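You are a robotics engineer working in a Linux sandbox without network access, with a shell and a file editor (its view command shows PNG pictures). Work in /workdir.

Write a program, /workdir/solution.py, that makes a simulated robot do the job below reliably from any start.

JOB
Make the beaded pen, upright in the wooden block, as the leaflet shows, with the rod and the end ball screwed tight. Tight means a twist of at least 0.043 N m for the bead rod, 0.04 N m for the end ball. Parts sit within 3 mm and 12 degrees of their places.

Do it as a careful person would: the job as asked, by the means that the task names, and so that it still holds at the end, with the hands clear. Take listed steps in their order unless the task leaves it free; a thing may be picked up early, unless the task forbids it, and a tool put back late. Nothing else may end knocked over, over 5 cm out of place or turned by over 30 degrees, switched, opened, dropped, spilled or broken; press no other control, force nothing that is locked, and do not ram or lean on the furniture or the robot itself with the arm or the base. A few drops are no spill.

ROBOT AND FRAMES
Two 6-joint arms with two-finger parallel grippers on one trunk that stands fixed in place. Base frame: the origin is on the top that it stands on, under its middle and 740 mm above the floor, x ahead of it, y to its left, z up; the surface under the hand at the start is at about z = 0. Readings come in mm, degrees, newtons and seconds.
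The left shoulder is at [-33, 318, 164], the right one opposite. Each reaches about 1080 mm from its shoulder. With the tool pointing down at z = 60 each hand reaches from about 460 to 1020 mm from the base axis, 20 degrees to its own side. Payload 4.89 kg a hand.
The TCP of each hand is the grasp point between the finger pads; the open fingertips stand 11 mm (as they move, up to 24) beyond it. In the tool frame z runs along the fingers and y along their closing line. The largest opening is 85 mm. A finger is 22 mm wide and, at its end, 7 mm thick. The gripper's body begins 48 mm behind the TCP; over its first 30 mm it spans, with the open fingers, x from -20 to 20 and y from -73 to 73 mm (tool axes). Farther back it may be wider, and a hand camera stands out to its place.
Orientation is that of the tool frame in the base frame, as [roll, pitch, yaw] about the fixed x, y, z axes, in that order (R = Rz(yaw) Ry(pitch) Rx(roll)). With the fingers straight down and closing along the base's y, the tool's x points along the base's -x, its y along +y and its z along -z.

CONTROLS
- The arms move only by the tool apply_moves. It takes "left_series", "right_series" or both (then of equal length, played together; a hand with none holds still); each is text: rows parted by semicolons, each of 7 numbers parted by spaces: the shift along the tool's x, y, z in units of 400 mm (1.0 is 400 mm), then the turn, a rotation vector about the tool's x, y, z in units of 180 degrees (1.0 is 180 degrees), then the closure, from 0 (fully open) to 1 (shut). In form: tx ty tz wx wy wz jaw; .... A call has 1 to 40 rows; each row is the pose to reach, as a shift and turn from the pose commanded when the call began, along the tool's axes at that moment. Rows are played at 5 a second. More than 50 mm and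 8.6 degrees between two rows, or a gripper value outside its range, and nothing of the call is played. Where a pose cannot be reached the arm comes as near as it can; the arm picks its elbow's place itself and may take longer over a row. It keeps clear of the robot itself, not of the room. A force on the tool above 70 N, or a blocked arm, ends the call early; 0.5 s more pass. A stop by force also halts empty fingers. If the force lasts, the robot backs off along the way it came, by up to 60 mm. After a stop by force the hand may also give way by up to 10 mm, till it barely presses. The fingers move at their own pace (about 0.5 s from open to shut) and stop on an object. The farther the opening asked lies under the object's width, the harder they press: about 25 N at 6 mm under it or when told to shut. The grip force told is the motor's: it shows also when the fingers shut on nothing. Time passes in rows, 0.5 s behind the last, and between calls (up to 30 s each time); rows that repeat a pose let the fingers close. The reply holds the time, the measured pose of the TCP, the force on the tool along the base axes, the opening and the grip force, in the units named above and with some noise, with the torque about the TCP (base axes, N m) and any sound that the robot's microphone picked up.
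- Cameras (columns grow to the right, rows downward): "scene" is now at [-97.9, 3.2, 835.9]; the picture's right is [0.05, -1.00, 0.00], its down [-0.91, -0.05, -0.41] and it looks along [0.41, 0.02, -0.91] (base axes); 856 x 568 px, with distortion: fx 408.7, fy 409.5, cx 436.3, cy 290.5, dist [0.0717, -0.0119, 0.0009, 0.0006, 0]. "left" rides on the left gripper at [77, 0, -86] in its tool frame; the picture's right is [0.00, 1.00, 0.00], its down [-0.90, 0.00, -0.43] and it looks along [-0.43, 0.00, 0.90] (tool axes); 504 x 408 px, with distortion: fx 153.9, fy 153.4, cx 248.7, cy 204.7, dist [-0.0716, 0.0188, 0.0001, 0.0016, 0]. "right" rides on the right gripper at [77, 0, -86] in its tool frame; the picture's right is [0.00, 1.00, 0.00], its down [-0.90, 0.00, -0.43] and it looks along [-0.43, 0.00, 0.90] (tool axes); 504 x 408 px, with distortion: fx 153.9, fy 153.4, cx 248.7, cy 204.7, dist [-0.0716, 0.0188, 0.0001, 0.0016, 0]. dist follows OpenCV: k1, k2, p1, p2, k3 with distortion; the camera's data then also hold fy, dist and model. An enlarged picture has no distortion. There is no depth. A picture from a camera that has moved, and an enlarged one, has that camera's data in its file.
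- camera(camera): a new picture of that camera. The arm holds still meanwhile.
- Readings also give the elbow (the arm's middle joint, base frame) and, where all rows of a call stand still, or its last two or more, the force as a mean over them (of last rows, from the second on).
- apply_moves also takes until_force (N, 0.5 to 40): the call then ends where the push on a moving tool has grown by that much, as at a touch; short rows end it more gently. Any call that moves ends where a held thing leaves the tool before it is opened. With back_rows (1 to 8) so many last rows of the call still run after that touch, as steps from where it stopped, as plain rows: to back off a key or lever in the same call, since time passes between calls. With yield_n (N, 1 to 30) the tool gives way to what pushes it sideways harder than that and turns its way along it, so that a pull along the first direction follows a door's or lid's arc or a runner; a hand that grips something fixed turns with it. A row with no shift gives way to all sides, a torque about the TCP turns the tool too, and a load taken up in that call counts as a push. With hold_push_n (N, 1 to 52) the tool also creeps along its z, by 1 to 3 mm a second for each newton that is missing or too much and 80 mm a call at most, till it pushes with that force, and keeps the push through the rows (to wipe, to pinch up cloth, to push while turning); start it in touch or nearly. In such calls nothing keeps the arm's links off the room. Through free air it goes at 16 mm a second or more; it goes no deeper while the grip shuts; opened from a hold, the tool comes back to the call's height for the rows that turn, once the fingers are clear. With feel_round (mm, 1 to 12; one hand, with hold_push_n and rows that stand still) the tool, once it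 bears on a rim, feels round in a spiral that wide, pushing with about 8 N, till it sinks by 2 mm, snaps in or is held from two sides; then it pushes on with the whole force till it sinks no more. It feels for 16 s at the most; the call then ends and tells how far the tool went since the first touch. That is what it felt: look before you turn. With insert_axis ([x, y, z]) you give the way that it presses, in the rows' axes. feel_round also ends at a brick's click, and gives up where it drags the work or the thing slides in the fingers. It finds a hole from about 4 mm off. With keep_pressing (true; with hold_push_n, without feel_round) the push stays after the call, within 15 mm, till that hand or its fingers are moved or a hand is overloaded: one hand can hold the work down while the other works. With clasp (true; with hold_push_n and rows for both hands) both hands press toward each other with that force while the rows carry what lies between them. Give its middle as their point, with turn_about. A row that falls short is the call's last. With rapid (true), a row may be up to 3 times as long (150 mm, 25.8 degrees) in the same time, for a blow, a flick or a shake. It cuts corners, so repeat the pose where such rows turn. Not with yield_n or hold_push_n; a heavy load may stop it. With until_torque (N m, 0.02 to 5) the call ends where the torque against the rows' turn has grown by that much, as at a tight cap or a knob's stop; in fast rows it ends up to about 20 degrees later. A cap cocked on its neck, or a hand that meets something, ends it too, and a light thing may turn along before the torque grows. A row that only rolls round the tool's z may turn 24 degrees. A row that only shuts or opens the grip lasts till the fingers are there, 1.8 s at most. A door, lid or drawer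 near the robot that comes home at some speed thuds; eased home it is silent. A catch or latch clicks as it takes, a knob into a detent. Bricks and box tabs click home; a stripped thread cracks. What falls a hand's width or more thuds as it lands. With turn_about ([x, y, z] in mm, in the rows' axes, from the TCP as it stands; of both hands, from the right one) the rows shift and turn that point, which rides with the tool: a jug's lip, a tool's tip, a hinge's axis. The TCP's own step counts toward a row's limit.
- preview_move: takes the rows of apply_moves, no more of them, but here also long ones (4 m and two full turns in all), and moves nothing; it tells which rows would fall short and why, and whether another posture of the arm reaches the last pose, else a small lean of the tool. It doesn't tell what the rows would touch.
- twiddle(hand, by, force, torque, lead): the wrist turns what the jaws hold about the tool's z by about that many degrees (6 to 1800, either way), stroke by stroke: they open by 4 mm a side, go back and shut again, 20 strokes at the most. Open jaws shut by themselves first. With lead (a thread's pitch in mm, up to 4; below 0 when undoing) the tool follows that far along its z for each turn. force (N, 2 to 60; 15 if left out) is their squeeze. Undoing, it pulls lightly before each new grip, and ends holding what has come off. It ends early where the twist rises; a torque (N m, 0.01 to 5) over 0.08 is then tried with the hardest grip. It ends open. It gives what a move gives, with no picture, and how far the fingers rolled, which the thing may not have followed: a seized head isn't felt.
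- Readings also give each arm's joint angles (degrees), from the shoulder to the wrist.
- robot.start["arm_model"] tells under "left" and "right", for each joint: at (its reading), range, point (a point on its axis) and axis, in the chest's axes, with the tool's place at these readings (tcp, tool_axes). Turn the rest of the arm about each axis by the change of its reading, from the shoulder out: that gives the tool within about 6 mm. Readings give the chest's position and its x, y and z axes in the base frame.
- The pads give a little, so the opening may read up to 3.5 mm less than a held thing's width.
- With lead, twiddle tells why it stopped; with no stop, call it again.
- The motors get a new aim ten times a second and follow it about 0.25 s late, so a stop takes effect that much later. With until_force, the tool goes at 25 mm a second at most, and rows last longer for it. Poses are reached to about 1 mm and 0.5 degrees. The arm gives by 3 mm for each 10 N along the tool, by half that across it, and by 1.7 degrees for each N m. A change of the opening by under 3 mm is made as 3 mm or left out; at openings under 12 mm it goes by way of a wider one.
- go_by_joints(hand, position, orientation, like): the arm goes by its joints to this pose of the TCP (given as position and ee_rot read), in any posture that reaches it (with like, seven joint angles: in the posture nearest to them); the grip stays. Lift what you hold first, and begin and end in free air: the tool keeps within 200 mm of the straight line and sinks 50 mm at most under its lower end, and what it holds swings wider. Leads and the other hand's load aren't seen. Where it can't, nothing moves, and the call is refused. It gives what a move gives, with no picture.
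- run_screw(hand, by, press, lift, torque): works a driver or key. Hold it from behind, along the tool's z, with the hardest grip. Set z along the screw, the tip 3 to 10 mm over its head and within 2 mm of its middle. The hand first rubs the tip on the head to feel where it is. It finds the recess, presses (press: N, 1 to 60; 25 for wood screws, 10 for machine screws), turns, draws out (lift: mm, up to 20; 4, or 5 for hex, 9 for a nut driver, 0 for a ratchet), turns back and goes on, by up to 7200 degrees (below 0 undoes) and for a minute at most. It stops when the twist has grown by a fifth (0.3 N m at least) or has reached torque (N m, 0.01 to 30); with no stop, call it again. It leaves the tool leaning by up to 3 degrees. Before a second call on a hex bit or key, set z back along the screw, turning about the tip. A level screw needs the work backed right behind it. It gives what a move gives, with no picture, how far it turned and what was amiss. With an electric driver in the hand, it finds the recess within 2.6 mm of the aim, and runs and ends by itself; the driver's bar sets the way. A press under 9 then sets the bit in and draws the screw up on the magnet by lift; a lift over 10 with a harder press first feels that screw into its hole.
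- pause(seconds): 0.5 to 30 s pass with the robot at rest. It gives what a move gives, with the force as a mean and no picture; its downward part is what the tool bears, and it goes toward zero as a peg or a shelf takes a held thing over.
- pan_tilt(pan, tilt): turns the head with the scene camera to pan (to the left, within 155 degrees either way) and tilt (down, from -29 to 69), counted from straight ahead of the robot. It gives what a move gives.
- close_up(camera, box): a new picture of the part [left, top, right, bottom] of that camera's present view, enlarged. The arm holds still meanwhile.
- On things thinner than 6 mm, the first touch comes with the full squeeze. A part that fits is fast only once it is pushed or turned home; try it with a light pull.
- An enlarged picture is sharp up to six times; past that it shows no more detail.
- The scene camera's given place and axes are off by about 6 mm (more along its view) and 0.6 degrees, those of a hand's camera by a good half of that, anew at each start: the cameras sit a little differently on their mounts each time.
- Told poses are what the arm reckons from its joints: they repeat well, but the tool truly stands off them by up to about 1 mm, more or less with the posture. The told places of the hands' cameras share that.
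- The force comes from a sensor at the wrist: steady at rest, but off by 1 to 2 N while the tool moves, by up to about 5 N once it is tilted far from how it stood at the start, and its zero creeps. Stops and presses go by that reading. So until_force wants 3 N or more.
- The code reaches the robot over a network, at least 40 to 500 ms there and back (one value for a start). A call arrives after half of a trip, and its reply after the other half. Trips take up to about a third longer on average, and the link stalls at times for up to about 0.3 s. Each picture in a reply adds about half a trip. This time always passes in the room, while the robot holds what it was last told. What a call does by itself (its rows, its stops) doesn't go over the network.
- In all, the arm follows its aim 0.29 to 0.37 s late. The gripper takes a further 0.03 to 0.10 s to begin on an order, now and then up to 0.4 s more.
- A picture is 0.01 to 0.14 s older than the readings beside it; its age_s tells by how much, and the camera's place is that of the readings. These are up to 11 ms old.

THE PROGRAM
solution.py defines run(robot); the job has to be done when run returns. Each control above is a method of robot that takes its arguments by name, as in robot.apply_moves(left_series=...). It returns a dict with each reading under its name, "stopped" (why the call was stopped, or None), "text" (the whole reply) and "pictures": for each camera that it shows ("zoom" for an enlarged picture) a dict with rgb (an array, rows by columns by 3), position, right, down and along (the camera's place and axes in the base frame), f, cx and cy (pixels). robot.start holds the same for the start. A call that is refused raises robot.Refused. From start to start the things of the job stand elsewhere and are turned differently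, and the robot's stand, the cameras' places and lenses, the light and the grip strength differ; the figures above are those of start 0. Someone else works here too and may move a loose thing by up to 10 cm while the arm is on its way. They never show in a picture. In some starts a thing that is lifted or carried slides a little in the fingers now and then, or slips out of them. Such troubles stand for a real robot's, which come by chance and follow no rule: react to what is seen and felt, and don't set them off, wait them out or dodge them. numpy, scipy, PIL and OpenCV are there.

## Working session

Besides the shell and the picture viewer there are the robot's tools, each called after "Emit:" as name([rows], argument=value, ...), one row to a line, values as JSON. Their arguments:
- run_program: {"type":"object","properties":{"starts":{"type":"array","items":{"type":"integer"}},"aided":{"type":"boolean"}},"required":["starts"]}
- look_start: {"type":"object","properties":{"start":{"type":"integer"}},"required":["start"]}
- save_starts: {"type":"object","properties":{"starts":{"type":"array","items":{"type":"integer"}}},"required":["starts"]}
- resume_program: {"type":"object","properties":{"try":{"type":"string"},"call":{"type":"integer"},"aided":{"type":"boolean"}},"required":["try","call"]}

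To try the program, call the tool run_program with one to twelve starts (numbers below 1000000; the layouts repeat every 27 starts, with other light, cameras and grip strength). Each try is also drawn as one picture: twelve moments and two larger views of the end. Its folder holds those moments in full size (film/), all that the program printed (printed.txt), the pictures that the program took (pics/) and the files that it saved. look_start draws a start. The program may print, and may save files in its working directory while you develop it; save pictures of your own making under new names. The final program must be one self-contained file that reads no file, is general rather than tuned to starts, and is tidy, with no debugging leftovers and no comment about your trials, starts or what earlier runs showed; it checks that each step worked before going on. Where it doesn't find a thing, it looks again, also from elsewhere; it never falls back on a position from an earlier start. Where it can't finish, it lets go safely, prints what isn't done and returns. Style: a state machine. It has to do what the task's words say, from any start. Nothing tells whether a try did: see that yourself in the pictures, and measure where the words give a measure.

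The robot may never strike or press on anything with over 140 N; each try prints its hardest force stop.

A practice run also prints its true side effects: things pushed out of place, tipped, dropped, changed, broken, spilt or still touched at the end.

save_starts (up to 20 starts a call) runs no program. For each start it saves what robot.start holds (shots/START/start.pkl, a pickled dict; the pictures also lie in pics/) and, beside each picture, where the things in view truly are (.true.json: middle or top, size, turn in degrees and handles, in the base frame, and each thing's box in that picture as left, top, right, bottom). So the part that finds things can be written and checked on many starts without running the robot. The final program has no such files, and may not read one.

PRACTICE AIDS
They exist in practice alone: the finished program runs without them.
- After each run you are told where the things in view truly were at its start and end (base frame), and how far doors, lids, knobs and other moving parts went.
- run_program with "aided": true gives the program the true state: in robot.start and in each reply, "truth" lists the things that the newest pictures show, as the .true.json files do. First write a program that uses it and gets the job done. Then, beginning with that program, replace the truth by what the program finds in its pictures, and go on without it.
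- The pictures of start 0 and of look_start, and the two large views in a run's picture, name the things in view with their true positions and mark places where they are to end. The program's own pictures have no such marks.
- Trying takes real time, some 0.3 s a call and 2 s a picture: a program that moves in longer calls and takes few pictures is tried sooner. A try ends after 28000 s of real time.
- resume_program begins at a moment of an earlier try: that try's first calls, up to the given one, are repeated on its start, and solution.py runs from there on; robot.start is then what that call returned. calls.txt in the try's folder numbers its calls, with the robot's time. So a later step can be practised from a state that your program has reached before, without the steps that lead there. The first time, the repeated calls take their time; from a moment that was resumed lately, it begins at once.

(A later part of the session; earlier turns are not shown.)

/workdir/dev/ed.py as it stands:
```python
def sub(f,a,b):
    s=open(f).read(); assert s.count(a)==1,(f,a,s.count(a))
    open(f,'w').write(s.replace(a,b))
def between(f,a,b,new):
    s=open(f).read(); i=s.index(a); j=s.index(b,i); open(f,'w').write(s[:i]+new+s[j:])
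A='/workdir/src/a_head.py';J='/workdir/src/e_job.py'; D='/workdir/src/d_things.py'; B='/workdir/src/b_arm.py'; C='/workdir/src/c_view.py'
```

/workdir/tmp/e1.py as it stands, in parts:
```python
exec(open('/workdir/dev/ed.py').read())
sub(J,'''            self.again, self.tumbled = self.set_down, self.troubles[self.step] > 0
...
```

```bash
cd /workdir; wc solution.py; cat src/e_job.py
```

```text
 1474  8635 70904 solution.py


# --------------------------------------------------------------------------- the job

TRAVEL, SEARCH_HEIGHT = 235.0, 320.0
BLOCK_TO_LEAFLET = 172.0
LOOKOUTS = [(290, 100, 380), (320, 180, 330), (330, 0, 400), (280, -80, 380)]
# The left hand's way to its parking place, as x, y, z and yaw. It keeps the elbow in, off a wall beside the robot.
PARKING = [(300, 0, 300, 160), (300, 40, 520, 160), (220, 110, 660, 140), (90, 140, 690, 125)]
HOLD_HEIGHT, HOLD_REACH = 61.5, 16.0
# A part may have shifted or rolled in the fingers unseen, so later tries aim beside the place that was seen.
NUDGES = ((0, 0), (0, 0), (1.3, 0), (-1.3, 0), (0, 1.3), (0, -1.3), (2.6, 0), (-2.6, 0))
# The twist in N m that a thread has to bear, with a margin over what the job asks.
TIGHT = 0.055
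MOST_TROUBLES, MOST_SET_DOWNS = 12, 20

Grip = namedtuple("Grip", "yaw lean merit")


class Job:
    """The state machine. Each state is a method that returns the next state."""

    def __init__(self, robot):
        self.robot, self.readings = robot, dict(robot.start)
        self.left, self.right = (Hand(robot, name, self.readings) for name in SIDE)
        # The step of the leaflet, and the state to take up again after a trouble.
        self.step, self.finished, self.again, self.troubles = 0, False, self.start, Counter()
        # The hand that is moving, and the one that fetches the part.
        self.hand, self.carrier, self.holding_barrel = self.left, self.right, False
        self.load, self.misses, self.dropped = None, 0, False
        # What has been seen: the block and boards, the beads on their pegs, the pen's axis, the next part's place.
        self.layout, self.stock, self.surveys = {}, [], 0
        self.pen, self.source, self.leaflet_foot = np.zeros(3), None, None
        # For a part that has come loose: where it was last, how it lies, and how far it has to be rolled.
        self.stray, self.hole_line, self.roll, self.set_downs, self.tumbled = None, UP, 0.0, 0, False

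    @property
    def part(self):
        return LEAFLET[min(self.step, len(LEAFLET) - 1)]

    @property
    def stack(self):
        """The height on the rod up to which the beads reach so far."""
        return CAP_TOP + sum(part.height for part in LEAFLET[:self.step] if part in BEADS)

    # ---- getting about

    def other(self, hand):
        return self.left if hand is self.right else self.right

    def handiest(self, point):
        """The hand that fetches a loose part: for a bead the nearer one, unless its own base is in the way."""
        near, far = sorted((self.left, self.right), key=lambda hand: apart(hand.base, point))
        return self.right if self.part is BALL else near if apart(near.base, point) > 235 else far

    def follow(self, hand, way):
        side = SIDE[hand.name]
        for x, y, z, yaw in way:
            hand.go([x, side * y, z], 180 + side * (yaw - 180), 0)

    def park(self, hand):
        """Raise an arm over its own base, out of the other's way."""
        if not hand.parked:
            self.rise(hand)
            self.follow(hand, PARKING[1:] if hand.aim[2] > 320 else PARKING)
            hand.parked = True

    def use(self, hand):
        """Make a hand the working one."""
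        if not self.holding_barrel:
            self.park(self.other(hand))
        if hand.parked:
            hand.parked = False
            self.follow(hand, PARKING[-2:0:-1])
        self.hand = hand
        return hand

    def rise(self, hand):
        if hand.lean > 50:
            hand.go(at_height(hand.aim, 280))
            hand.go(at_height(hand.aim, 340), lean=0)
        elif hand.aim[2] < TRAVEL - 2:
            hand.go(at_height(hand.aim, TRAVEL))

    def travel(self, place, yaw, lean=0.0):
        """Go up and across, to stand above a place at the travelling height. Past the leaflet the way is higher."""
        hand = self.hand
        self.rise(hand)
        if max(hand.aim[0], place[0]) > self.leaflet_foot + 50:
            hand.go(at_height(hand.aim, SEARCH_HEIGHT))
            hand.go(at_height(place, SEARCH_HEIGHT), yaw, lean)
        hand.go(at_height(place, max(TRAVEL, place[2])), yaw, lean, rest=2)

    def lower(self, place, yaw=None, lean=None):
        """Go down through what should be free air. A moving hand's force reading is rough, so one stop is retried."""
        if not self.hand.slide(place, yaw, lean, step=5, until_force=5, rest=2):
            self.hand.go(place, yaw, lean, step=3, until_force=6, rest=2)

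    def obstacles(self, hand, pen=True):
        """Balls that a hand keeps clear of, with their margins. The two tools may work close together."""
        other = self.other(hand).posture()
        found = [np.vstack([MAST, other.root, other.limb, other.wrist]) + [0, 0, 0, 12], other.tool - [0, 0, 0, 10]]
        if pen:
            found.append(capsule(at_height(self.pen, BLOCK_TOP), at_height(self.pen, ROD_TOP + 8), 12))
        return np.vstack(found)

    def find_grip(self, point, reach, leans=(0,), swing=0.0, pen=True, yaws=None):
        """The best Grip with which the working hand has room to hold a point and to swing clockwise round it.

        After each trouble or setting down it prefers another side, so that a new try is not like the last.
        """
        hand, options, aside = self.hand, [], (0, 70, -70)[(self.troubles[self.step] + self.set_downs) % 3]
        obstacles, neutral = self.obstacles(hand, pen), hand.posture(point).neutral_yaw
        turns = np.arange(swing - 150, 151, 10) if yaws is None else (np.array(yaws) - neutral + 180) % 360 - 180
        for rank, lean in enumerate(leans):
            for yaw in neutral + turns:
                poses = [(point - reach * attitude(y, lean)[:, 2], y, lean)
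                         for y in np.linspace(yaw, yaw - swing, 1 + int(np.ceil(swing / 45)))]
                poses.insert(0, (poses[0][0] + 60 * UP, yaw, lean))
                room = min(hand.posture(*pose).room(obstacles, self.leaflet_foot) for pose in poses)
                options.append((min(room, 30) - 0.03 * abs(yaw - swing / 2 - neutral - aside) - 5 * rank, poses))
        for merit, poses in sorted(options, key=lambda option: -option[0])[:25]:
            place, yaw, lean = poses[0]
            above = at_height(place, max(TRAVEL, place[2]))
            halfway = ((hand.aim + above) / 2, (hand.yaw + yaw) / 2, lean)
            if merit > -20 and hand.can_reach([halfway, (above, yaw, lean), *poses]):
                log('grip', yaw, lean, merit)
                return Grip(yaw, lean, merit)
        return None

    def choose_grip(self, point, reach, leans=(0,), **needs):
        grip = self.find_grip(point, reach, leans, **needs)
        if not grip:
            raise Trouble(f"the {self.hand.name} hand finds no room at {np.round(point)}")
        return grip.yaw, grip.lean

    # ---- looking

    def look_round(self, wanted):
        """Find the block and the boards from above, from one lookout after another till `wanted` shows."""
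        hand = self.hand
        for _ in LOOKOUTS:
            self.rise(hand)
            x, beyond, z = LOOKOUTS[self.surveys % len(LOOKOUTS)]
            hand.go([x, self.pen[1] - SIDE[hand.name] * beyond, z], 180, 0, rest=2)
            view = hand.look()
            table = view.plan(MAP_CORNER, MAP_SHAPE, 0, MAP_PITCH)
            hand.white = np.median(table[table.min(axis=2) > 0], axis=0)
            seen = survey(view)
            self.layout.update(seen)
            log('layout', seen)
            if "block" in seen and wanted in seen:
                if apart(self.pen, self.layout["block"][0]) > 6:
                    self.pen = self.layout["block"][0]
                if self.leaflet_foot is None:
                    self.leaflet_foot = self.pen[0] + BLOCK_TO_LEAFLET
                return
            self.surveys += 1
        raise Trouble(f"the {wanted} cannot be seen")

    def sight(self, shape, guess, radius, what):
        """Find a shape near a guess in an enlarged picture. Gives the point and the view."""
        view = self.hand.zoom(guess)
        point, match = view.find(shape, guess, radius)
        log('sight', what, point, point - guess, match, view)
        if match < 0.4:
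            raise Trouble(f"the {what} is not where it should be")
        return point, view

    def pinpoint(self, shape, z, what, turn, rise=0.0):
        """Place a shape on the pen from two sides; between the pictures the hand turns round the pen.

        Bright metal can show faintly, so a weak match counts if it lies where the pen is known to stand.
        """
        hand, guess = self.hand, at_height(self.pen, z)
        views = [hand.zoom(guess)]
        hand.go(yaw=hand.yaw + turn, about=guess, rest=2)
        views.append(hand.zoom(guess))
        point, match = find_in_all(views, shape, guess, 9, rise)
        log('pinpoint', what, point, point - guess, match, views)
        if match < np.interp(apart(point, guess), (0, 5), (0.3, 0.42)):
            raise Trouble(f"the {what} is not where it should be")
        return point

    def look_down(self, shape, z, what, rise=0.0):
        """Place a shape on the pen with the empty hand, which ends above it."""
        yaw, _ = self.choose_grip(at_height(self.pen, TRAVEL), 0, swing=90, pen=False)
        self.travel(self.pen, yaw)
        return self.pinpoint(shape, z, what, -90, rise)

    def calibrate_camera(self, hand):
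        """Learn how the camera sits on a hand by looking at the block's hole from all round."""
        self.use(hand)
        hand.camera_shift, hand.camera_turn = np.zeros(3), np.eye(3)
        self.look_round("block")
        spot, sightings = at_height(self.pen, BLOCK_TOP), []
        neutral = hand.posture(spot + 50 * UP).neutral_yaw
        self.travel(spot, neutral)

        def misses(x):
            hand.camera_shift, hand.camera_turn = x[:3], Rotation.from_rotvec(x[3:6], degrees=True).as_matrix()
            found = []
            for view, pixel in sightings:
                view.correct(hand.camera_shift, hand.camera_turn)
                found += list((view.pixels(at_height(x[6:], BLOCK_TOP)) - pixel) * view.grain(spot))
            return np.concatenate([found, x[:3] / 30, x[3:6] / 3.5])

        for turn, height, back in ((0, 200, 0), (-90, 130, 0), (-90, 85, 0), (0, 85, 60), (0, 85, 0),
                                   (90, 85, 0), (90, 160, 60)):
            hand.go(at_height(spot, height) - back * heading(neutral + turn), neutral + turn, rest=2)
            point, view = self.sight(hole, spot, 14 if len(sightings) < 2 else 5, "block's hole")
            sightings.append((view, view.pixels(point)))
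            fit = least_squares(misses, [0, 0, 0, 0, 0, 0, *spot[:2]])
            worst, spot = np.abs(misses(fit.x)[:-6]).max(), at_height(fit.x[6:], BLOCK_TOP)
        log('calibration', hand.name, fit.x, worst)
        if worst > 0.6:
            raise Trouble("the views of the block's hole do not agree")
        self.pen, hand.calibrated = spot, True

    def take_stock(self, turn):
        """Tell which bead stands on each peg of the bead board, with the camera turned aside by `turn`."""
        self.look_round("beads")
        hand, board = self.hand, self.layout["beads"]
        self.travel(board[0] + [25, 50, 0], hand.posture(at_height(board[0], TRAVEL)).neutral_yaw + turn)
        self.stock = []
        for seat in BEAD_SEATS:
            view = hand.zoom(on_board(board, seat, PINK.mark))
            kinds = [(*recognise(view, hand.white, bead, on_board(board, seat, bead.mark), 10), bead)
                     for bead in dict.fromkeys(BEADS)]
            point, match, bead = max(kinds, key=lambda kind: kind[1])
            log('stock', seat, bead.name, match, point, view)
            if match > 0.45:
                self.stock.append((match, bead, point))

    def examine(self, above, guesses, least_match):
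        """Look for the loose part at the guesses, from three sides. Gives its place, or None, and the views."""
        part, hand, views = self.part, self.hand, []
        for swing in (240, 120, 60):
            if grip := self.find_grip(above, 0, swing=swing):
                break
        else:
            return None, views
        self.travel(above, grip.yaw)
        self.lower(above)
        for turn in (0, swing / 2, swing):
            hand.go(yaw=grip.yaw - turn, rest=2)
            views.append(hand.zoom(np.mean(guesses, axis=0)))
        point, match = max((find_in_all(views, part.shape, guess, 4, 1.5) for guess in guesses), key=lambda fit: fit[1])
        log('examine', point, match, views, truth(self, part.name))
        likeness = {kind: sum(recognise(view, hand.white, kind, point, 1)[1] for view in views)
                    for kind in {part, *BEADS}}
        log('   like', {k.name: round(v, 2) for k, v in likeness.items()})
        return point if match > least_match and likeness[part] >= max(0.4, *likeness.values()) else None, views

    def scan(self, patch, known):
        """For each new thing on a patch that is shaped like the loose part, yield the places where it may lie."""
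        part, hand = self.part, self.use(self.handiest(patch))
        for back in (0, 60, 120):
            above = at_height(patch + back * unit(self.pen - patch), SEARCH_HEIGHT)
            if grip := self.find_grip(above, 0):
                break
        else:
            return
        self.travel(above, grip.yaw)
        view = hand.zoom(patch, 5)
        fits = [view.find(part.shape, guess, 1.5) for guess in view.likely_spots(part.shape, patch, 80)]
        log('search', hand.name, patch, back, view, [(p.round(), round(m, 2)) for p, m in fits if m > 0.25])
        for sighted, match in sorted(fits, key=lambda fit: apart(fit[0], patch)):
            if match < 0.45 or any(apart(sighted, spot) < 7 for spot in known):
                continue
            known.append(sighted)
            guesses = [view.on_level(sighted, floor + part.height / 2 + 0.5) for floor in (0, BOARD_TOP)]
            # The leaflet pictures the parts, so over there the height is made sure of before a hand goes down.
            if sighted[0] > self.leaflet_foot:
                self.use(hand)
                if self.examine(above, guesses, 0.48)[0] is None:
                    continue
            yield guesses

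    # ---- handling

    def grip(self, part):
        opening = self.hand.set_fingers(0)
        log('gripped', opening, self.hand.reading('gripper_force'), self.hand.reading('contact_force'))
        if abs(opening - part.width) > 2:
            raise Trouble(f"the fingers shut to {opening:.1f} mm on the {part.name}")

    def lift(self, upright):
        """Grip the part at its source and lift it clear; `upright` is the line that is to stand upright."""
        hand = self.hand
        self.grip(self.part)
        self.load = Load(self.part, hand, self.source, upright)
        states = {BARREL: self.seat_barrel, CARTRIDGE: self.seat_cartridge, ROD: self.set_rod, BALL: self.set_ball}
< truncated lines 295-466 >
...hand, point = self.part, self.hand, self.source
        yaw, lean = self.choose_grip(point, part.reach, (0, -10, -20) if part in BEADS else (0,))
        along = attitude(yaw, lean)[:, 2]
        hand.jaw = 1 - 30 / FULL_OPENING
        self.travel(point - 42 * along, yaw, lean)
        for radius, reach in ((10, 42), (7, part.reach + abs(lean) / 10)):
            view = hand.zoom(point)
            found, match = recognise(view, hand.white, part, point, radius)
            log('pick', part.name, found, found - point, match, view)
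            # A small part that seems to shift as the hand comes nearer lies beside its peg, not on it.
            loose = not part.drop and reach < 42 and apart(found, point) > 1.5
            if match < 0.38 or loose:
                self.stray = point if loose or part is BALL else None
                raise Trouble("it is not where it should be")
            point = self.source = found
            self.lower(point - reach * along)
        return self.lift(UP)

    def search(self):
        """Look for a part that has come loose, over one patch of the table after another."""
        part, self.again = self.part, self.locate
        last, known = at_height(self.stray, BOARD_TOP), [point for _, _, point in self.stock]
        self.rise(self.hand)
        self.hand.set_fingers(30)
        for patch in sorted(last + box_points(220, 220, 0, 110), key=lambda patch: (
                apart(patch, last) > 200, self.handiest(patch) is not self.handiest(last), apart(patch, last))):
            for guesses in self.scan(patch, known):
                self.carrier = self.use(self.handiest(guesses[0]))
                point, views = self.examine(at_height(np.mean(guesses, axis=0), 80), guesses, 0.35)
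                if point is not None:
                    self.source = point
                    self.hole_line = (UP if part is GOLD else ball_axis(views, point, self.tumbled) if part is BALL
                                      else hole_axis(views, part, point))
                    log('hole', np.degrees(np.arccos(self.hole_line[2])), azimuth(self.hole_line))
                    return self.pick_loose
            self.stray = None
        raise Trouble("it has come loose and cannot be found")

    def pick_loose(self):
        """Take a part off a flat surface. One that lies on its side is taken along its hole, to be rolled upright."""
        part, hand, point = self.part, self.hand, self.source
        self.stray, floor = point, BOARD_TOP * (point[2] > BOARD_TOP)
        others, tilt = clutter(self.layout, floor), np.degrees(np.arccos(self.hole_line[2]))

        def clearance(yaw, ahead):
            offsets = np.abs((others[:, :2] - (point + ahead * heading(yaw))[:2]) @ attitude(yaw)[:2, :2])
            return ((offsets - [HALF_FINGER, part.width / 2 + 11]).max(axis=1) - others[:, 2]).min()

        toward = azimuth(self.hole_line)
        ways = [(tilt, 5.5, [toward])] if tilt > 18 else []
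        if ways and part in BEADS:
            ways.append((180 - tilt, 5.5, [toward + 180]))
        ways += [(0, ahead, range(0, 360, 10)) for ahead in (0, 6, -6)]
        for least, (self.roll, ahead, yaws) in product((0, -4), ways):
            if grip := self.find_grip(point, 19, yaws=[yaw for yaw in yaws if clearance(yaw, ahead) > least]):
                break
        else:
            raise Trouble("the fingers find no room round it")
        place = at_height(point + ahead * heading(grip.yaw), floor + FINGERTIP)
        hand.go(at_height(hand.aim, 100), opening=part.width + 7)
        hand.go(at_height(place, 100), grip.yaw)
        self.lower(place + 4 * UP)
        hand.feel(place - 2 * UP, 3, 0.5)
        log('floor', hand.place - place, self.roll, ahead)
        hand.go(hand.aim + (hand.place[2] - hand.aim[2] + 0.9) * UP)
        self.stray = None
        return self.lift(self.hole_line if tilt > 18 else UP)

    def set_down(self):
        """Put the load on a flat place of a board, rolled over if need be, to be taken afresh."""
        hand, self.again = self.use(self.carrier), self.set_down
        roll = min(self.roll, 45)
        self.set_downs += 1
        boards = ["beads"] if self.part in BEADS else ["parts", "beads"] if roll else ["parts"]
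        spots = [on_board(self.layout[name], place, BOARD_TOP) for name in boards for place in FREE_PLACES[name]]
        leans = (roll, 0.6 * roll) if roll else (0,)
        options = [(grip, spot) for spot in spots if (grip := self.find_grip(spot, 27, leans))]
        if not options:
            raise Trouble("there is no room to set it down")
        (yaw, lean, _), spot = max(options, key=lambda option: option[0].merit)
        axes = attitude(yaw, lean)
        place = at_height(spot - axes @ self.load.point, BOARD_TOP + axes[2] @ [HALF_FINGER, 0, -FINGERTIP])
        self.travel(place, yaw, lean)
        self.lower(place + 6 * UP)
        hand.feel(place - 2 * UP, 3, 0.7)
        log('set down', hand.place - place, lean, truth(self, self.part.name))
        self.let_go()
        if self.roll:
            self.tumbled = self.roll - lean > 35
        self.stray, self.roll, self.again = spot, 0.0, self.locate
        if self.set_downs > MOST_SET_DOWNS:
            raise Trouble("it does not come upright")
        return self.locate

    def put_back(self):
        """Return the load to where it came from, to be taken afresh."""
        hand = self.use(self.carrier)
        place, yaw, lean = self.load.origin
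        self.travel(place, yaw, lean)
        if hand.feel(place, 5, 4):
            hand.feel(place, 5, 2)
        log('put back', hand.place - place, truth(self, self.part.name))
        self.let_go()
        self.again = self.locate
        return self.locate

    def seat_barrel(self):
        self.pen = self.aim_at(hole, BLOCK_TOP, "block's hole", 77)
        if not self.enters(51, 42):
            self.hand.press(6, 2)
        if self.lead_height() > 43:
            return self.retry
        self.sink(BARREL_TOP - BARREL.drop + 1, 6, 3)
        return self.leave

    def seat_cartridge(self):
        self.aim_at(barrel_top, BARREL_TOP, "barrel", 101)
        if not self.enters(92, 77):
            return self.retry
        self.sink(self.clear_of(BARREL_TOP), 6, 3)
        return self.leave

    def set_rod(self):
        self.aim_at(barrel_top, BARREL_TOP, "barrel", 124)
        if not self.enters(105, 100.3):
            return self.retry
        self.sink(CAP_TOP - 1, 3, 0.5)
        return self.leave

    def thread_bead(self):
        on_tip = ROD_TOP + self.part.height / 2
        self.aim_at(rod_tip(ROD_TOP - self.stack), ROD_TOP, "rod's tip", on_tip + 17)
        if not self.enters(on_tip + 3, on_tip - 4.5):
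            return self.retry
        self.sink(max(self.clear_of(self.stack), self.clear_of(ROD_TOP - 69)), 6, 3)
        return self.leave

    def set_ball(self):
        """Push the ball on lightly, start its thread, and try it with a light pull."""
        self.hold_barrel()
        hand = self.use(self.right)
        self.aim_at(rod_tip(7), ROD_TOP, "rod's tip", 196, turn=160)
        self.sink(181, 5, 5)
        hanging = hand.push()
        self.sink(BALL_CENTRE - 2, 3, 0.7)
        hand.slide(yaw=hand.yaw - 158, about=hand.aim + hand.aim_axes @ self.load.point, hold_push_n=4)
        log('turned', hand.yaw, self.lead_height(), hand.reading('contact_force'), truth(self, 'ball', 'rod'))
        # A ball that keeps riding high, with the rod not even in the mouth of its hole, lies on its side.
        self.tumbled = self.lead_height() > BALL_CENTRE + 3.5 and self.troubles[self.step] > 1
        home = hand.aim
        for lift in (1.5, 3, 4.5, 6):
            hand.go(home + lift * UP, step=1)
            pull = hanging - hand.push()
            log('pull', lift, pull)
            if pull > 2.5:
                hand.go(home + UP, step=1)
                return self.leave
        return self.retry

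    def retry(self):
        """The part did not go on: draw it back and aim again."""
        self.hand.go(self.hand.aim + 20 * UP, step=8)
        self.misses = (self.misses + 1) % (2 if self.part is BALL else len(NUDGES))
        log('NOTE miss', self.misses, truth(self, self.part.name))
        if self.misses:
            return self.again
        if not self.part.drop:
            # A round part may have rolled in the fingers; set down on its flat end, it rights itself.
            self.again = self.set_down
        raise Trouble("it does not go on")

    def leave(self):
        """Let go of the part and draw back, to look at it."""
        self.let_go()
        self.again = self.check
        return self.check

    def check(self):
        """See that the part is on the pen, from one side after another."""
        part, hand = self.part, self.use(self.carrier)
        shape, z = {BARREL: (barrel_top, BARREL_TOP), CARTRIDGE: (cartridge_top(9), CARTRIDGE_TOP),
                    ROD: (ROD.shape, ROD_TOP + THREAD_LENGTH), BALL: (ball, BALL_CENTRE + 1.5)
                    }.get(part, (part.shape, self.stack + part.height / 2))
        spot, above = at_height(self.pen, z), at_height(self.pen, 42 + (ROD_TOP if part in BEADS else z))
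        if apart(hand.aim, above) > 25:
            self.travel(above, self.choose_grip(above, 0, pen=False)[0])
        hand.go(at_height(hand.aim, above[2]), step=20)
        neutral = hand.posture().neutral_yaw
        for yaw in (hand.yaw, neutral, neutral + 60, neutral - 60):
            hand.go(above, yaw, 0, opening=30, rest=2)
            view = hand.zoom(spot)
            point, match = recognise(view, hand.white, part._replace(shape=shape), spot, 6)
            log('check', part.name, point, point - spot, match, view, truth(self, part.name, 'block'))
            if match > 0.42:
                if part is BARREL:
                    self.pen = point
                return self.screw_rod if part is ROD else self.screw_ball if part is BALL else self.next_part()
        self.again = self.locate
        raise Trouble("it is not on the pen")

    def screw_rod(self):
        """Spin the rod down by its tip."""
        self.again = self.screw_rod
        self.hold_barrel()
        hand = self.use(self.right)
        tip = self.look_down(ROD.shape, ROD_TOP + 1, "rod's tip", rise=2)
        first = hand.posture(tip).neutral_yaw + 120
        place = at_height(tip, ROD_TOP - 6)
        self.lower(place, first)
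        for stroke in range(5):
            hand.go(place - 0.5 * stroke * UP, first)
            self.grip(ROD)
            hand.go(hand.aim - 0.6 * UP, first - 240)
            hand.set_fingers(16)
        log(truth(self, 'rod', 'barrel'))
        return self.tighten_rod

    def tighten_rod(self):
        """The thin rod slips in the fingers, so its cap takes the last of the turn, from a slant."""
        hand = self.hand
        axis = at_height(self.look_down(rod_cap, CAP_TOP, "rod's cap", rise=1), CAP_TOP - 4)
        first, lean = self.choose_grip(axis, 18, (-25, 25), swing=40, pen=False)
        place = axis - 18 * attitude(first, lean)[:, 2]
        hand.jaw = 1 - 24 / FULL_OPENING
        self.travel(place, first, lean)
        self.lower(place)
        for stroke in range(6):
            tight = self.wrench(BARREL, axis, 0, 40 - 4 * (stroke % 2)) > TIGHT
            if tight:
                break
            hand.go(yaw=first - 4 * (1 - stroke % 2), about=axis)
        hand.go(at_height(hand.aim, TRAVEL), step=15)
        if not tight:
            raise Trouble("it does not come tight")
        self.release_barrel()
        return self.next_part()

    def screw_ball(self):
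        self.again = self.screw_ball
        self.hold_barrel()
        hand = self.use(self.right)
        centre = self.look_down(ball, BALL_CENTRE + 1, "ball", rise=2)
        first = hand.posture(centre).neutral_yaw + 130
        self.lower(at_height(centre, BALL_CENTRE + 1.5 + BALL.reach), first)
        for _ in range(8):
            if self.wrench(BALL, centre, 236, 24) > TIGHT:
                break
            hand.go(hand.aim - 0.4 * UP, first)
        else:
            raise Trouble("it does not come tight")
        self.rise(hand)
        self.release_barrel()
        return self.next_part()

    def inspect(self):
        """See that the finished pen stands upright; it can lean a little in its hole."""
        self.again = self.inspect
        hand = self.use(self.right)
        hand.set_fingers(30)
        centre = self.look_down(ball, BALL_CENTRE, "ball", rise=2)
        foot = self.pinpoint(barrel_foot, BLOCK_TOP, "barrel", 90)
        log('inspect', centre, foot, apart(centre, foot), truth(self, 'ball', 'block'))
        if apart(centre, foot) > 2:
            self.lower(at_height(centre, BALL_CENTRE + BALL.reach))
            self.grip(BALL)
            hand.go(at_height(foot, hand.aim[2]), step=1, rest=2)
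            hand.set_fingers(30)
            raise Trouble("the pen leaned, and has been set straight")
        self.park(hand)
        self.finished = True
        return None

    def recover(self):
        """After a trouble: take stock of the hands, look round afresh, and go back to the step."""
        part, hand = self.part, self.carrier
        if self.load and abs(hand.set_fingers(0) - part.width) > 2 - (part is ROD):
            log('LOST', part.name, hand.opening, truth(self, part.name))
            if hand.opening < 1 and (self.dropped or part.drop):
                self.load, self.misses, self.again = None, 0, self.locate
            else:
                # It is caught somewhere else between the fingers, and would fall if they opened here.
                self.roll, self.again = 0.0, self.put_back if part.drop else self.set_down
        if not self.load:
            hand.set_fingers(max(30, hand.opening))
        self.release_barrel()
        self.use(hand)
        self.stock = []
        self.look_round("block")
        log(truth(self, part.name))
        return self.again

    def give_up(self):
        """Put back what is held, or failing that lay it down where the hand is, and clear the hands."""
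        self.release_barrel()
        hand = self.use(self.carrier)
        if self.load and self.troubles[self.step] == MOST_TROUBLES + 1:
            self.put_back()
        elif self.load:
            hand.feel(at_height(hand.aim, FINGERTIP), 4, 4)
            self.let_go()
        hand.set_fingers(30)
        self.park(hand)
        return None


def run(robot):
    job = Job(robot)
    state = job.start
    while state:
        log('==', state.__name__, job.readings["time"])
        try:
            state = state()
        except (Trouble, robot.Refused) as trouble:
            log('TROUBLE', trouble)
            state = job.after(trouble)
    if job.finished:
        print("The pen is finished.")
    else:
        print("Not done:", ", ".join(part.name for part in LEAFLET[job.step:]) or "making sure that the pen is upright")
```

```bash
cd /workdir; python3 - <<'E'
exec(open('/workdir/dev/ed.py').read())
sub(J,"BALL_CENTRE + 3.5 and","BALL_CENTRE + 2.8 and")
E
python3 dev/final.py; cp solution.py tmp/final_3.py; diff tmp/final_1.py solution.py; grep -n "log(\|truth\|open(" solution.py | head; python3 -c "import ast;ast.parse(open('solution.py').read());print('ok')"
```

```text
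1474 lines
1311a1312,1313
>         # A ball that keeps riding high, with the rod not even in the mouth of its hole, lies on its side.
>         self.tumbled = self.lead_height() > BALL_CENTRE + 2.8 and self.troubles[self.step] > 1
1329c1331
<             self.again, self.tumbled = self.set_down, self.troubles[self.step] > 0
---
>             self.again = self.set_down
477:    return np.log(rgb[..., 0] + 8) - np.log(rgb[..., 2] + 8)
481:    return -np.log(rgb.max(axis=-1) + 8)
659:        light = np.log(cv2.GaussianBlur(view.rgb.sum(axis=2), (0, 0), 1) + 24) * inside
ok
```

Emit:
run_program(starts=[74,75,76,77,78,79,80,84,85,86], aided=false)

```text
start 74: the program ran to its end; ended at 1058 s after 560 calls; force stops 0; side effects: none; picture: runs/054_start74/film.png
truly, at the start (base frame, mm): wooden pen block middle [185.0, 50.0, 23.0], turned -107.0 degrees; short pen barrel middle [260.0, 299.0, 54.0], turned -75.0 degrees; brass ink cartridge middle [279.0, 232.0, 57.0], turned -75.0 degrees; pink bead middle [214.0, -112.0, 31.0], turned -86.0 degrees; gold spacer middle [276.0, -212.0, 28.0], turned -86.0 degrees; white bead middle [163.0, -168.0, 32.0], turned -86.0 degrees; big teal bead middle [218.0, -164.0, 34.0], turned -86.0 degrees; yellow bead middle [269.0, -108.0, 32.0], turned -86.0 degrees; gold spacer middle [159.0, -116.0, 28.0], turned -86.0 degrees; pink bead middle [221.0, -216.0, 31.0], turned -86.0 degrees; bead rod middle [178.0, 277.0, 66.0], turned -75.0 degrees; end ball middle [196.0, 209.0, 32.0], turned -75.0 degrees; beaded pen leaflet middle [493.0, 85.0, 133.0], turned -87.0 degrees; mica tub middle [565.0, -570.0, 35.0], turned -74.0 degrees; black bead middle [273.0, -160.0, 31.0], turned -86.0 degrees
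truly, at the end (base frame, mm): wooden pen block middle [185.0, 49.0, 23.0], turned -107.0 degrees; short pen barrel middle [185.0, 49.0, 46.0], turned -121.0 degrees; pink bead middle [185.0, 48.0, 100.0], turned -120.0 degrees; gold spacer middle [185.0, 49.0, 153.0], turned -119.0 degrees; white bead middle [185.0, 49.0, 116.0], turned -109.0 degrees; big teal bead middle [185.0, 49.0, 130.0], turned -115.0 degrees; yellow bead middle [185.0, 49.0, 144.0], turned -125.0 degrees; gold spacer middle [185.0, 49.0, 108.0], turned -112.0 degrees; pink bead middle [185.0, 49.0, 160.0], turned -114.0 degrees; bead rod middle [185.0, 49.0, 124.0], turned -118.0 degrees; end ball middle [185.0, 49.0, 173.0], turned -42.0 degrees
barrel: in place
cartridge: in place
bead rod: in place
pink bead: in place
gold spacer: in place
white bead: in place
teal bead: in place
yellow bead: in place
gold spacer: in place
pink bead: in place
end ball: in place
The pen is finished.

start 75: the program ran to its end; ended at 1703 s after 889 calls; force stops 0; side effects: none; picture: runs/054_start75/film.png
truly, at the start (base frame, mm): wooden pen block middle [258.0, 27.0, 23.0], turned -92.0 degrees; short pen barrel middle [307.0, 240.0, 54.0], turned -79.0 degrees; brass ink cartridge middle [321.0, 172.0, 57.0], turned -79.0 degrees; pink bead middle [282.0, -144.0, 31.0], turned -88.0 degrees; gold spacer middle [340.0, -246.0, 28.0], turned -88.0 degrees; white bead middle [229.0, -197.0, 32.0], turned -88.0 degrees; big teal bead middle [284.0, -196.0, 34.0], turned -88.0 degrees; yellow bead middle [337.0, -142.0, 32.0], turned -88.0 degrees; gold spacer middle [227.0, -145.0, 28.0], turned -88.0 degrees; pink bead middle [285.0, -248.0, 31.0], turned -88.0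 degrees; bead rod middle [224.0, 223.0, 66.0], turned -79.0 degrees; end ball middle [238.0, 155.0, 32.0], turned -79.0 degrees; beaded pen leaflet middle [548.0, -25.0, 133.0], turned -86.0 degrees; black bead middle [339.0, -194.0, 31.0], turned -88.0 degrees; mica tub middle [615.0, -620.0, 35.0], turned -74.0 degrees; bead board middle [284.0, -196.0, 16.0], turned -88.0 degrees
truly, at the end (base frame, mm): wooden pen block middle [257.0, 26.0, 23.0], turned -93.0 degrees; short pen barrel middle [257.0, 27.0, 46.0], turned -131.0 degrees; pink bead middle [258.0, 27.0, 100.0], turned -131.0 degrees; gold spacer middle [258.0, 27.0, 153.0], turned -132.0 degrees; white bead middle [258.0, 27.0, 116.0], turned -109.0 degrees; big teal bead middle [258.0, 27.0, 130.0], turned -109.0 degrees; yellow bead middle [258.0, 26.0, 144.0], turned -119.0 degrees; gold spacer middle [257.0, 26.0, 108.0], turned -135.0 degrees; pink bead middle [258.0, 27.0, 160.0], turned 24.0 degrees; bead rod middle [257.0, 26.0, 124.0], turned -121.0 degrees; end ball middle [257.0, 26.0, 173.0], turned 166.0 degrees
barrel: in place
cartridge: it slipped out of the hand
cartridge: it slipped out of the hand
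cartridge: in place
bead rod: in place
pink bead: in place
gold spacer: in place
white bead: in place
teal bead: in place
yellow bead: in place
gold spacer: in place
pink bead: it has slipped from its place in the fingers
pink bead: it slipped out of the hand
pink bead: it slipped out of the hand
pink bead: in place
end ball: in place
The pen is finished.

start 76: the program ran to its end; ended at 1256 s after 583 calls; force stops 0; side effects: none; picture: runs/054_start76/film.png
truly, at the start (base frame, mm): wooden pen block middle [239.0, 31.0, 23.0], turned -89.0 degrees; short pen barrel middle [328.0, 231.0, 54.0], turned -101.0 degrees; brass ink cartridge middle [315.0, 163.0, 57.0], turned -101.0 degrees; pink bead middle [340.0, -81.0, 31.0], turned -88.0 degrees; gold spacer middle [398.0, -184.0, 28.0], turned -88.0 degrees; white bead middle [286.0, -135.0, 32.0], turned -88.0 degrees; big teal bead middle [341.0, -133.0, 34.0], turned -88.0 degrees; yellow bead middle [395.0, -80.0, 32.0], turned -88.0 degrees; gold spacer middle [285.0, -83.0, 28.0], turned -88.0 degrees; pink bead middle [343.0, -185.0, 31.0], turned -88.0 degrees; bead rod middle [244.0, 247.0, 66.0], turned -101.0 degrees; end ball middle [231.0, 178.0, 32.0], turned -101.0 degrees; beaded pen leaflet middle [554.0, -13.0, 133.0], turned -92.0 degrees; black bead middle [396.0, -132.0, 31.0], turned -88.0 degrees; red bead middle [288.0, -187.0, 32.0], turned -88.0 degrees; bead board middle [341.0, -133.0, 16.0], turned -88.0 degrees
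truly, at the end (base frame, mm): wooden pen block middle [239.0, 31.0, 23.0], turned -89.0 degrees; short pen barrel middle [238.0, 31.0, 46.0], turned -148.0 degrees; pink bead middle [238.0, 31.0, 100.0], turned -132.0 degrees; gold spacer middle [239.0, 31.0, 153.0], turned -177.0 degrees; white bead middle [238.0, 31.0, 116.0], turned -128.0 degrees; big teal bead middle [238.0, 31.0, 130.0], turned -129.0 degrees; yellow bead middle [239.0, 31.0, 144.0], turned -177.0 degrees; gold spacer middle [238.0, 31.0, 108.0], turned -132.0 degrees; pink bead middle [239.0, 31.0, 160.0], turned -129.0 degrees; bead rod middle [239.0, 31.0, 124.0], turned -169.0 degrees; end ball middle [239.0, 31.0, 173.0], turned -63.0 degrees
barrel: in place
cartridge: in place
bead rod: in place
pink bead: in place
gold spacer: in place
white bead: in place
teal bead: in place
yellow bead: in place
gold spacer: in place
pink bead: in place
end ball: in place
The pen is finished.

start 77: the program ran to its end; ended at 1048 s after 559 calls; force stops 0; side effects: none; picture: runs/054_start77/film.png
truly, at the start (base frame, mm): wooden pen block middle [306.0, -44.0, 23.0], turned -113.0 degrees; short pen barrel middle [373.0, 191.0, 54.0], turned -93.0 degrees; brass ink cartridge middle [370.0, 122.0, 57.0], turned -93.0 degrees; pink bead middle [370.0, -214.0, 31.0], turned -111.0 degrees; gold spacer middle [384.0, -331.0, 28.0], turned -111.0 degrees; white bead middle [300.0, -243.0, 32.0], turned -111.0 degrees; big teal bead middle [351.0, -263.0, 34.0], turned -111.0 degrees; yellow bead middle [421.0, -234.0, 32.0], turned -111.0 degrees; gold spacer middle [318.0, -195.0, 28.0], turned -111.0 degrees; pink bead middle [333.0, -311.0, 31.0], turned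 -111.0 degrees; bead rod middle [288.0, 196.0, 66.0], turned -93.0 degrees; end ball middle [285.0, 126.0, 32.0], turned -93.0 degrees; beaded pen leaflet middle [592.0, -12.0, 133.0], turned -85.0 degrees; mica tub middle [665.0, -670.0, 35.0], turned -74.0 degrees; pen parts board middle [331.0, 159.0, 24.0], turned -93.0 degrees; black bead middle [402.0, -282.0, 31.0], turned -111.0 degrees
truly, at the end (base frame, mm): wooden pen block middle [307.0, -45.0, 23.0], turned -113.0 degrees; short pen barrel middle [307.0, -45.0, 46.0], turned -149.0 degrees; pink bead middle [307.0, -45.0, 100.0], turned -131.0 degrees; gold spacer middle [307.0, -44.0, 153.0], turned -135.0 degrees; white bead middle [307.0, -45.0, 116.0], turned -140.0 degrees; big teal bead middle [307.0, -45.0, 130.0], turned -124.0 degrees; yellow bead middle [307.0, -45.0, 144.0], turned -147.0 degrees; gold spacer middle [307.0, -45.0, 108.0], turned -140.0 degrees; pink bead middle [307.0, -44.0, 160.0], turned -136.0 degrees; bead rod middle [307.0, -45.0, 124.0], turned -149.0 degrees; end ball middle [307.0, -45.0, 173.0], turned -68.0 degrees
barrel: in place
cartridge: in place
bead rod: in place
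pink bead: in place
gold spacer: in place
white bead: in place
teal bead: in place
yellow bead: in place
gold spacer: in place
pink bead: in place
end ball: in place
The pen is finished.

start 78: the program ran to its end; ended at 515 s after 283 calls; force stops 0; side effects: none; picture: runs/054_start78/film.png
truly, at the start (base frame, mm): wooden pen block middle [214.0, -65.0, 23.0], turned -108.0 degrees; short pen barrel middle [349.0, 191.0, 54.0], turned -83.0 degrees; brass ink cartridge middle [359.0, 122.0, 57.0], turned -83.0 degrees; pink bead middle [243.0, -217.0, 31.0], turned -63.0 degrees; gold spacer middle [340.0, -285.0, 28.0], turned -63.0 degrees; white bead middle [218.0, -289.0, 32.0], turned -63.0 degrees; big teal bead middle [267.0, -264.0, 34.0], turned -63.0 degrees; yellow bead middle [292.0, -192.0, 32.0], turned -63.0 degrees; gold spacer middle [194.0, -242.0, 28.0], turned -63.0 degrees; pink bead middle [291.0, -310.0, 31.0], turned -63.0 degrees; bead rod middle [265.0, 180.0, 66.0], turned -83.0 degrees; end ball middle [274.0, 111.0, 32.0], turned -83.0 degrees; beaded pen leaflet middle [543.0, -122.0, 133.0], turned -88.0 degrees; mica tub middle [615.0, -670.0, 35.0], turned -74.0 degrees; black bead middle [316.0, -239.0, 31.0], turned -63.0 degrees; pen parts board middle [314.0, 151.0, 24.0], turned -83.0 degrees
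truly, at the end (base frame, mm): wooden pen block middle [214.0, -64.0, 23.0], turned -108.0 degrees; short pen barrel middle [261.0, 176.0, 54.0], turned -79.0 degrees; pink bead middle [243.0, -217.0, 31.0], turned -63.0 degrees; white bead middle [218.0, -289.0, 32.0], turned -63.0 degrees; big teal bead middle [267.0, -264.0, 34.0], turned -63.0 degrees; yellow bead middle [292.0, -192.0, 32.0], turned -63.0 degrees; bead rod middle [264.0, 181.0, 134.0], turned -76.0 degrees; end ball middle [273.0, 111.0, 32.0], turned -83.0 degrees
barrel: in place
cartridge: in place
bead rod: the barrel is not where it should be
bead rod: the barrel is not where it should be
bead rod: the right hand did not arrive (stopped in row 3 (right hand): the force on the tool changed by as much as was asked; the commanded pose now lies on the row's line, as far along as the tool got)
bead rod: the right hand did not arrive (stopped in row 3 (right hand): the force on the tool changed by as much as was asked; the commanded pose now lies on the row's line, as far along as the tool got)
bead rod: the right hand did not arrive (stopped in row 2 (right hand): the force on the tool changed by as much as was asked; the commanded pose now lies on the row's line, as far along as the tool got)
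bead rod: the right hand did not arrive (stopped in row 3 (right hand): the force on the tool changed by as much as was asked; the commanded pose now lies on the row's line, as far along as the tool got)
bead rod: the right hand did not arrive (stopped in row 3 (right hand): the force on the tool changed by as much as was asked; the commanded pose now lies on the row's line, as far along as the tool got)
bead rod: the right hand did not arrive (stopped in row 3 (right hand): the force on the tool changed by as much as was asked; the commanded pose now lies on the row's line, as far along as the tool got)
bead rod: the right hand did not arrive (stopped in row 3 (right hand): the force on the tool changed by as much as was asked; the commanded pose now lies on the row's line, as far along as the tool got)
bead rod: the right hand did not arrive (stopped in row 3 (right hand): the force on the tool changed by as much as was asked; the commanded pose now lies on the row's line, as far along as the tool got)
bead rod: the right hand did not arrive (stopped in row 3 (right hand): the force on the tool changed by as much as was asked; the commanded pose now lies on the row's line, as far along as the tool got)
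bead rod: the right hand did not arrive (stopped in row 3 (right hand): the force on the tool changed by as much as was asked; the commanded pose now lies on the row's line, as far along as the tool got)
bead rod: the barrel is not where it should be
Not done: bead rod, pink bead, gold spacer, white bead, teal bead, yellow bead, gold spacer, pink bead, end ball

start 79: the program ran to its end; ended at 1097 s after 559 calls; force stops 0; side effects: none; picture: runs/054_start79/film.png
truly, at the start (base frame, mm): wooden pen block middle [288.0, 47.0, 23.0], turned -94.0 degrees; short pen barrel middle [413.0, 286.0, 54.0], turned -92.0 degrees; brass ink cartridge middle [412.0, 217.0, 57.0], turned -92.0 degrees; pink bead middle [310.0, -77.0, 31.0], turned -76.0 degrees; gold spacer middle [389.0, -165.0, 28.0], turned -76.0 degrees; white bead middle [269.0, -141.0, 32.0], turned -76.0 degrees; big teal bead middle [323.0, -128.0, 34.0], turned -76.0 degrees; yellow bead middle [364.0, -64.0, 32.0], turned -76.0 degrees; gold spacer middle [257.0, -91.0, 28.0], turned -76.0 degrees; pink bead middle [335.0, -178.0, 31.0], turned -76.0 degrees; bead rod middle [328.0, 289.0, 66.0], turned -92.0 degrees; end ball middle [327.0, 219.0, 32.0], turned -92.0 degrees; beaded pen leaflet middle [603.0, 154.0, 133.0], turned -90.0 degrees; pen parts board middle [373.0, 252.0, 24.0], turned -92.0 degrees; black bead middle [376.0, -114.0, 31.0], turned -76.0 degrees; bead board middle [323.0, -128.0, 16.0], turned -76.0 degrees
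truly, at the end (base frame, mm): wooden pen block middle [287.0, 46.0, 23.0], turned -94.0 degrees; short pen barrel middle [287.0, 46.0, 46.0], turned -143.0 degrees; pink bead middle [287.0, 47.0, 100.0], turned -114.0 degrees; gold spacer middle [287.0, 46.0, 153.0], turned -112.0 degrees; white bead middle [286.0, 46.0, 116.0], turned -102.0 degrees; big teal bead middle [286.0, 46.0, 130.0], turned -105.0 degrees; yellow bead middle [287.0, 46.0, 144.0], turned -131.0 degrees; gold spacer middle [287.0, 47.0, 108.0], turned -104.0 degrees; pink bead middle [287.0, 46.0, 160.0], turned -106.0 degrees; bead rod middle [287.0, 46.0, 124.0], turned -143.0 degrees; end ball middle [287.0, 46.0, 173.0], turned -54.0 degrees
barrel: in place
cartridge: in place
bead rod: in place
pink bead: in place
gold spacer: in place
white bead: in place
teal bead: in place
yellow bead: in place
gold spacer: in place
pink bead: in place
end ball: in place
The pen is finished.

start 80: the program ran to its end; ended at 1092 s after 561 calls; force stops 0; side effects: none; picture: runs/054_start80/film.png
truly, at the start (base frame, mm): wooden pen block middle [168.0, -84.0, 23.0], turned -71.0 degrees; short pen barrel middle [262.0, 140.0, 54.0], turned -103.0 degrees; brass ink cartridge middle [247.0, 72.0, 57.0], turned -103.0 degrees; pink bead middle [239.0, -231.0, 31.0], turned -85.0 degrees; gold spacer middle [302.0, -330.0, 28.0], turned -85.0 degrees; white bead middle [189.0, -287.0, 32.0], turned -85.0 degrees; big teal bead middle [243.0, -282.0, 34.0], turned -85.0 degrees; yellow bead middle [294.0, -226.0, 32.0], turned -85.0 degrees; gold spacer middle [184.0, -235.0, 28.0], turned -85.0 degrees; pink bead middle [248.0, -334.0, 31.0], turned -85.0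 degrees; bead rod middle [179.0, 159.0, 66.0], turned -103.0 degrees; end ball middle [163.0, 91.0, 32.0], turned -103.0 degrees; beaded pen leaflet middle [495.0, -101.0, 133.0], turned -93.0 degrees; mica tub middle [565.0, -720.0, 35.0], turned -74.0 degrees; purple t-shirt middle [51.0, -790.0, 28.0], its own corners (two of the hem, then the upper outer ends) [[33.0, -853.0, 2.0], [120.0, -824.0, 2.0], [147.0, -794.0, 1.0], [-31.0, -834.0, 1.0]], the middle of its top edge [72.0, -690.0, 2.0], 20% lying open; pen parts board middle [215.0, 115.0, 24.0], turned -103.0 degrees
truly, at the end (base frame, mm): wooden pen block middle [168.0, -85.0, 23.0], turned -71.0 degrees; short pen barrel middle [168.0, -85.0, 46.0], turned -143.0 degrees; pink bead middle [169.0, -85.0, 100.0], turned -124.0 degrees; gold spacer middle [168.0, -85.0, 153.0], turned 169.0 degrees; white bead middle [168.0, -85.0, 116.0], turned -103.0 degrees; big teal bead middle [168.0, -85.0, 130.0], turned -124.0 degrees; yellow bead middle [168.0, -85.0, 144.0], turned -149.0 degrees; gold spacer middle [169.0, -85.0, 108.0], turned -124.0 degrees; pink bead middle [168.0, -85.0, 160.0], turned -109.0 degrees; bead rod middle [168.0, -85.0, 124.0], turned -170.0 degrees; end ball middle [168.0, -85.0, 173.0], turned -81.0 degrees
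barrel: in place
cartridge: in place
bead rod: in place
pink bead: in place
gold spacer: in place
white bead: in place
teal bead: in place
yellow bead: in place
gold spacer: in place
pink bead: in place
end ball: in place
The pen is finished.

start 84: the program ran to its end; ended at 1026 s after 557 calls; force stops 0; side effects: none; picture: runs/054_start84/film.png
truly, at the start (base frame, mm): wooden pen block middle [282.0, 22.0, 23.0], turned -90.0 degrees; short pen barrel middle [388.0, 286.0, 54.0], turned -104.0 degrees; brass ink cartridge middle [372.0, 218.0, 57.0], turned -104.0 degrees; pink bead middle [314.0, -93.0, 31.0], turned -94.0 degrees; gold spacer middle [362.0, -200.0, 28.0], turned -94.0 degrees; white bead middle [256.0, -141.0, 32.0], turned -94.0 degrees; big teal bead middle [311.0, -145.0, 34.0], turned -94.0 degrees; yellow bead middle [369.0, -97.0, 32.0], turned -94.0 degrees; gold spacer middle [259.0, -89.0, 28.0], turned -94.0 degrees; pink bead middle [307.0, -196.0, 31.0], turned -94.0 degrees; bead rod middle [306.0, 307.0, 66.0], turned -104.0 degrees; end ball middle [289.0, 239.0, 32.0], turned -104.0 degrees; beaded pen leaflet middle [590.0, 67.0, 133.0], turned -82.0 degrees; mica tub middle [665.0, -570.0, 35.0], turned -74.0 degrees; pen parts board middle [341.0, 262.0, 24.0], turned -104.0 degrees; black bead middle [365.0, -149.0, 31.0], turned -94.0 degrees
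truly, at the end (base frame, mm): wooden pen block middle [282.0, 22.0, 23.0], turned -90.0 degrees; short pen barrel middle [283.0, 21.0, 46.0], turned -148.0 degrees; pink bead middle [283.0, 21.0, 100.0], turned -127.0 degrees; gold spacer middle [283.0, 21.0, 153.0], turned -118.0 degrees; white bead middle [283.0, 21.0, 116.0], turned -119.0 degrees; big teal bead middle [283.0, 21.0, 130.0], turned -120.0 degrees; yellow bead middle [283.0, 21.0, 144.0], turned -125.0 degrees; gold spacer middle [283.0, 22.0, 108.0], turned -124.0 degrees; pink bead middle [283.0, 21.0, 160.0], turned -114.0 degrees; bead rod middle [283.0, 21.0, 124.0], turned -160.0 degrees; end ball middle [283.0, 21.0, 173.0], turned -77.0 degrees
barrel: in place
cartridge: in place
bead rod: in place
pink bead: in place
gold spacer: in place
white bead: in place
teal bead: in place
yellow bead: in place
gold spacer: in place
pink bead: in place
end ball: in place
The pen is finished.

start 85: the program ran to its end; ended at 1059 s after 559 calls; force stops 0; side effects: none; picture: runs/054_start85/film.png
truly, at the start (base frame, mm): wooden pen block middle [281.0, 18.0, 23.0], turned -97.0 degrees; short pen barrel middle [399.0, 283.0, 54.0], turned -97.0 degrees; brass ink cartridge middle [391.0, 214.0, 57.0], turned -97.0 degrees; pink bead middle [380.0, -88.0, 31.0], turned -90.0 degrees; gold spacer middle [436.0, -191.0, 28.0], turned -90.0 degrees; white bead middle [325.0, -140.0, 32.0], turned -90.0 degrees; big teal bead middle [380.0, -140.0, 34.0], turned -90.0 degrees; yellow bead middle [435.0, -87.0, 32.0], turned -90.0 degrees; gold spacer middle [325.0, -88.0, 28.0], turned -90.0 degrees; pink bead middle [381.0, -192.0, 31.0], turned -90.0 degrees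; bead rod middle [314.0, 294.0, 66.0], turned -97.0 degrees; beaded pen leaflet middle [617.0, 88.0, 133.0], turned -91.0 degrees; mica tub middle [665.0, -570.0, 35.0], turned -74.0 degrees; pen parts board middle [355.0, 253.0, 24.0], turned -97.0 degrees; black bead middle [435.0, -139.0, 31.0], turned -90.0 degrees
truly, at the end (base frame, mm): wooden pen block middle [281.0, 17.0, 23.0], turned -97.0 degrees; short pen barrel middle [281.0, 17.0, 46.0], turned -146.0 degrees; pink bead middle [280.0, 17.0, 100.0], turned -132.0 degrees; gold spacer middle [280.0, 18.0, 153.0], turned -177.0 degrees; white bead middle [280.0, 17.0, 116.0], turned -127.0 degrees; big teal bead middle [280.0, 17.0, 130.0], turned -127.0 degrees; yellow bead middle [281.0, 18.0, 144.0], turned -174.0 degrees; gold spacer middle [280.0, 17.0, 108.0], turned -141.0 degrees; pink bead middle [280.0, 18.0, 160.0], turned -134.0 degrees; bead rod middle [281.0, 17.0, 124.0], turned -152.0 degrees; end ball middle [281.0, 17.0, 173.0], turned -68.0 degrees
barrel: in place
cartridge: in place
bead rod: in place
pink bead: in place
gold spacer: in place
white bead: in place
teal bead: in place
yellow bead: in place
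gold spacer: in place
pink bead: in place
end ball: in place
The pen is finished.

start 86: the program ran to its end; ended at 1003 s after 570 calls; force stops 0; side effects: none; picture: runs/054_start86/film.png
truly, at the start (base frame, mm): wooden pen block middle [252.0, -99.0, 23.0], turned -115.0 degrees; short pen barrel middle [314.0, 132.0, 54.0], turned -103.0 degrees; brass ink cartridge middle [300.0, 64.0, 57.0], turned -103.0 degrees; pink bead middle [334.0, -220.0, 31.0], turned -97.0 degrees; gold spacer middle [376.0, -329.0, 28.0], turned -97.0 degrees; white bead middle [273.0, -265.0, 32.0], turned -97.0 degrees; big teal bead middle [328.0, -271.0, 34.0], turned -97.0 degrees; yellow bead middle [389.0, -226.0, 32.0], turned -97.0 degrees; gold spacer middle [279.0, -213.0, 28.0], turned -97.0 degrees; pink bead middle [322.0, -323.0, 31.0], turned -97.0 degrees; bead rod middle [231.0, 151.0, 66.0], turned -103.0 degrees; end ball middle [216.0, 82.0, 32.0], turned -103.0 degrees; mica tub middle [615.0, -720.0, 35.0], turned -74.0 degrees; beaded pen leaflet middle [552.0, -93.0, 133.0], turned -91.0 degrees; pen parts board middle [267.0, 107.0, 24.0], turned -103.0 degrees; black bead middle [383.0, -278.0, 31.0], turned -97.0 degrees
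truly, at the end (base frame, mm): wooden pen block middle [252.0, -100.0, 23.0], turned -115.0 degrees; short pen barrel middle [252.0, -100.0, 46.0], turned -158.0 degrees; pink bead middle [252.0, -100.0, 100.0], turned -118.0 degrees; gold spacer middle [252.0, -99.0, 153.0], turned -143.0 degrees; white bead middle [252.0, -100.0, 116.0], turned -133.0 degrees; big teal bead middle [252.0, -100.0, 130.0], turned -140.0 degrees; yellow bead middle [252.0, -99.0, 144.0], turned 172.0 degrees; gold spacer middle [252.0, -100.0, 108.0], turned -151.0 degrees; pink bead middle [252.0, -99.0, 160.0], turned -152.0 degrees; bead rod middle [252.0, -100.0, 124.0], turned -170.0 degrees; end ball middle [252.0, -100.0, 173.0], turned -83.0 degrees
barrel: in place
cartridge: in place
bead rod: in place
pink bead: in place
gold spacer: in place
white bead: in place
teal bead: in place
yellow bead: in place
gold spacer: in place
pink bead: in place
end ball: in place
The pen is finished.
```

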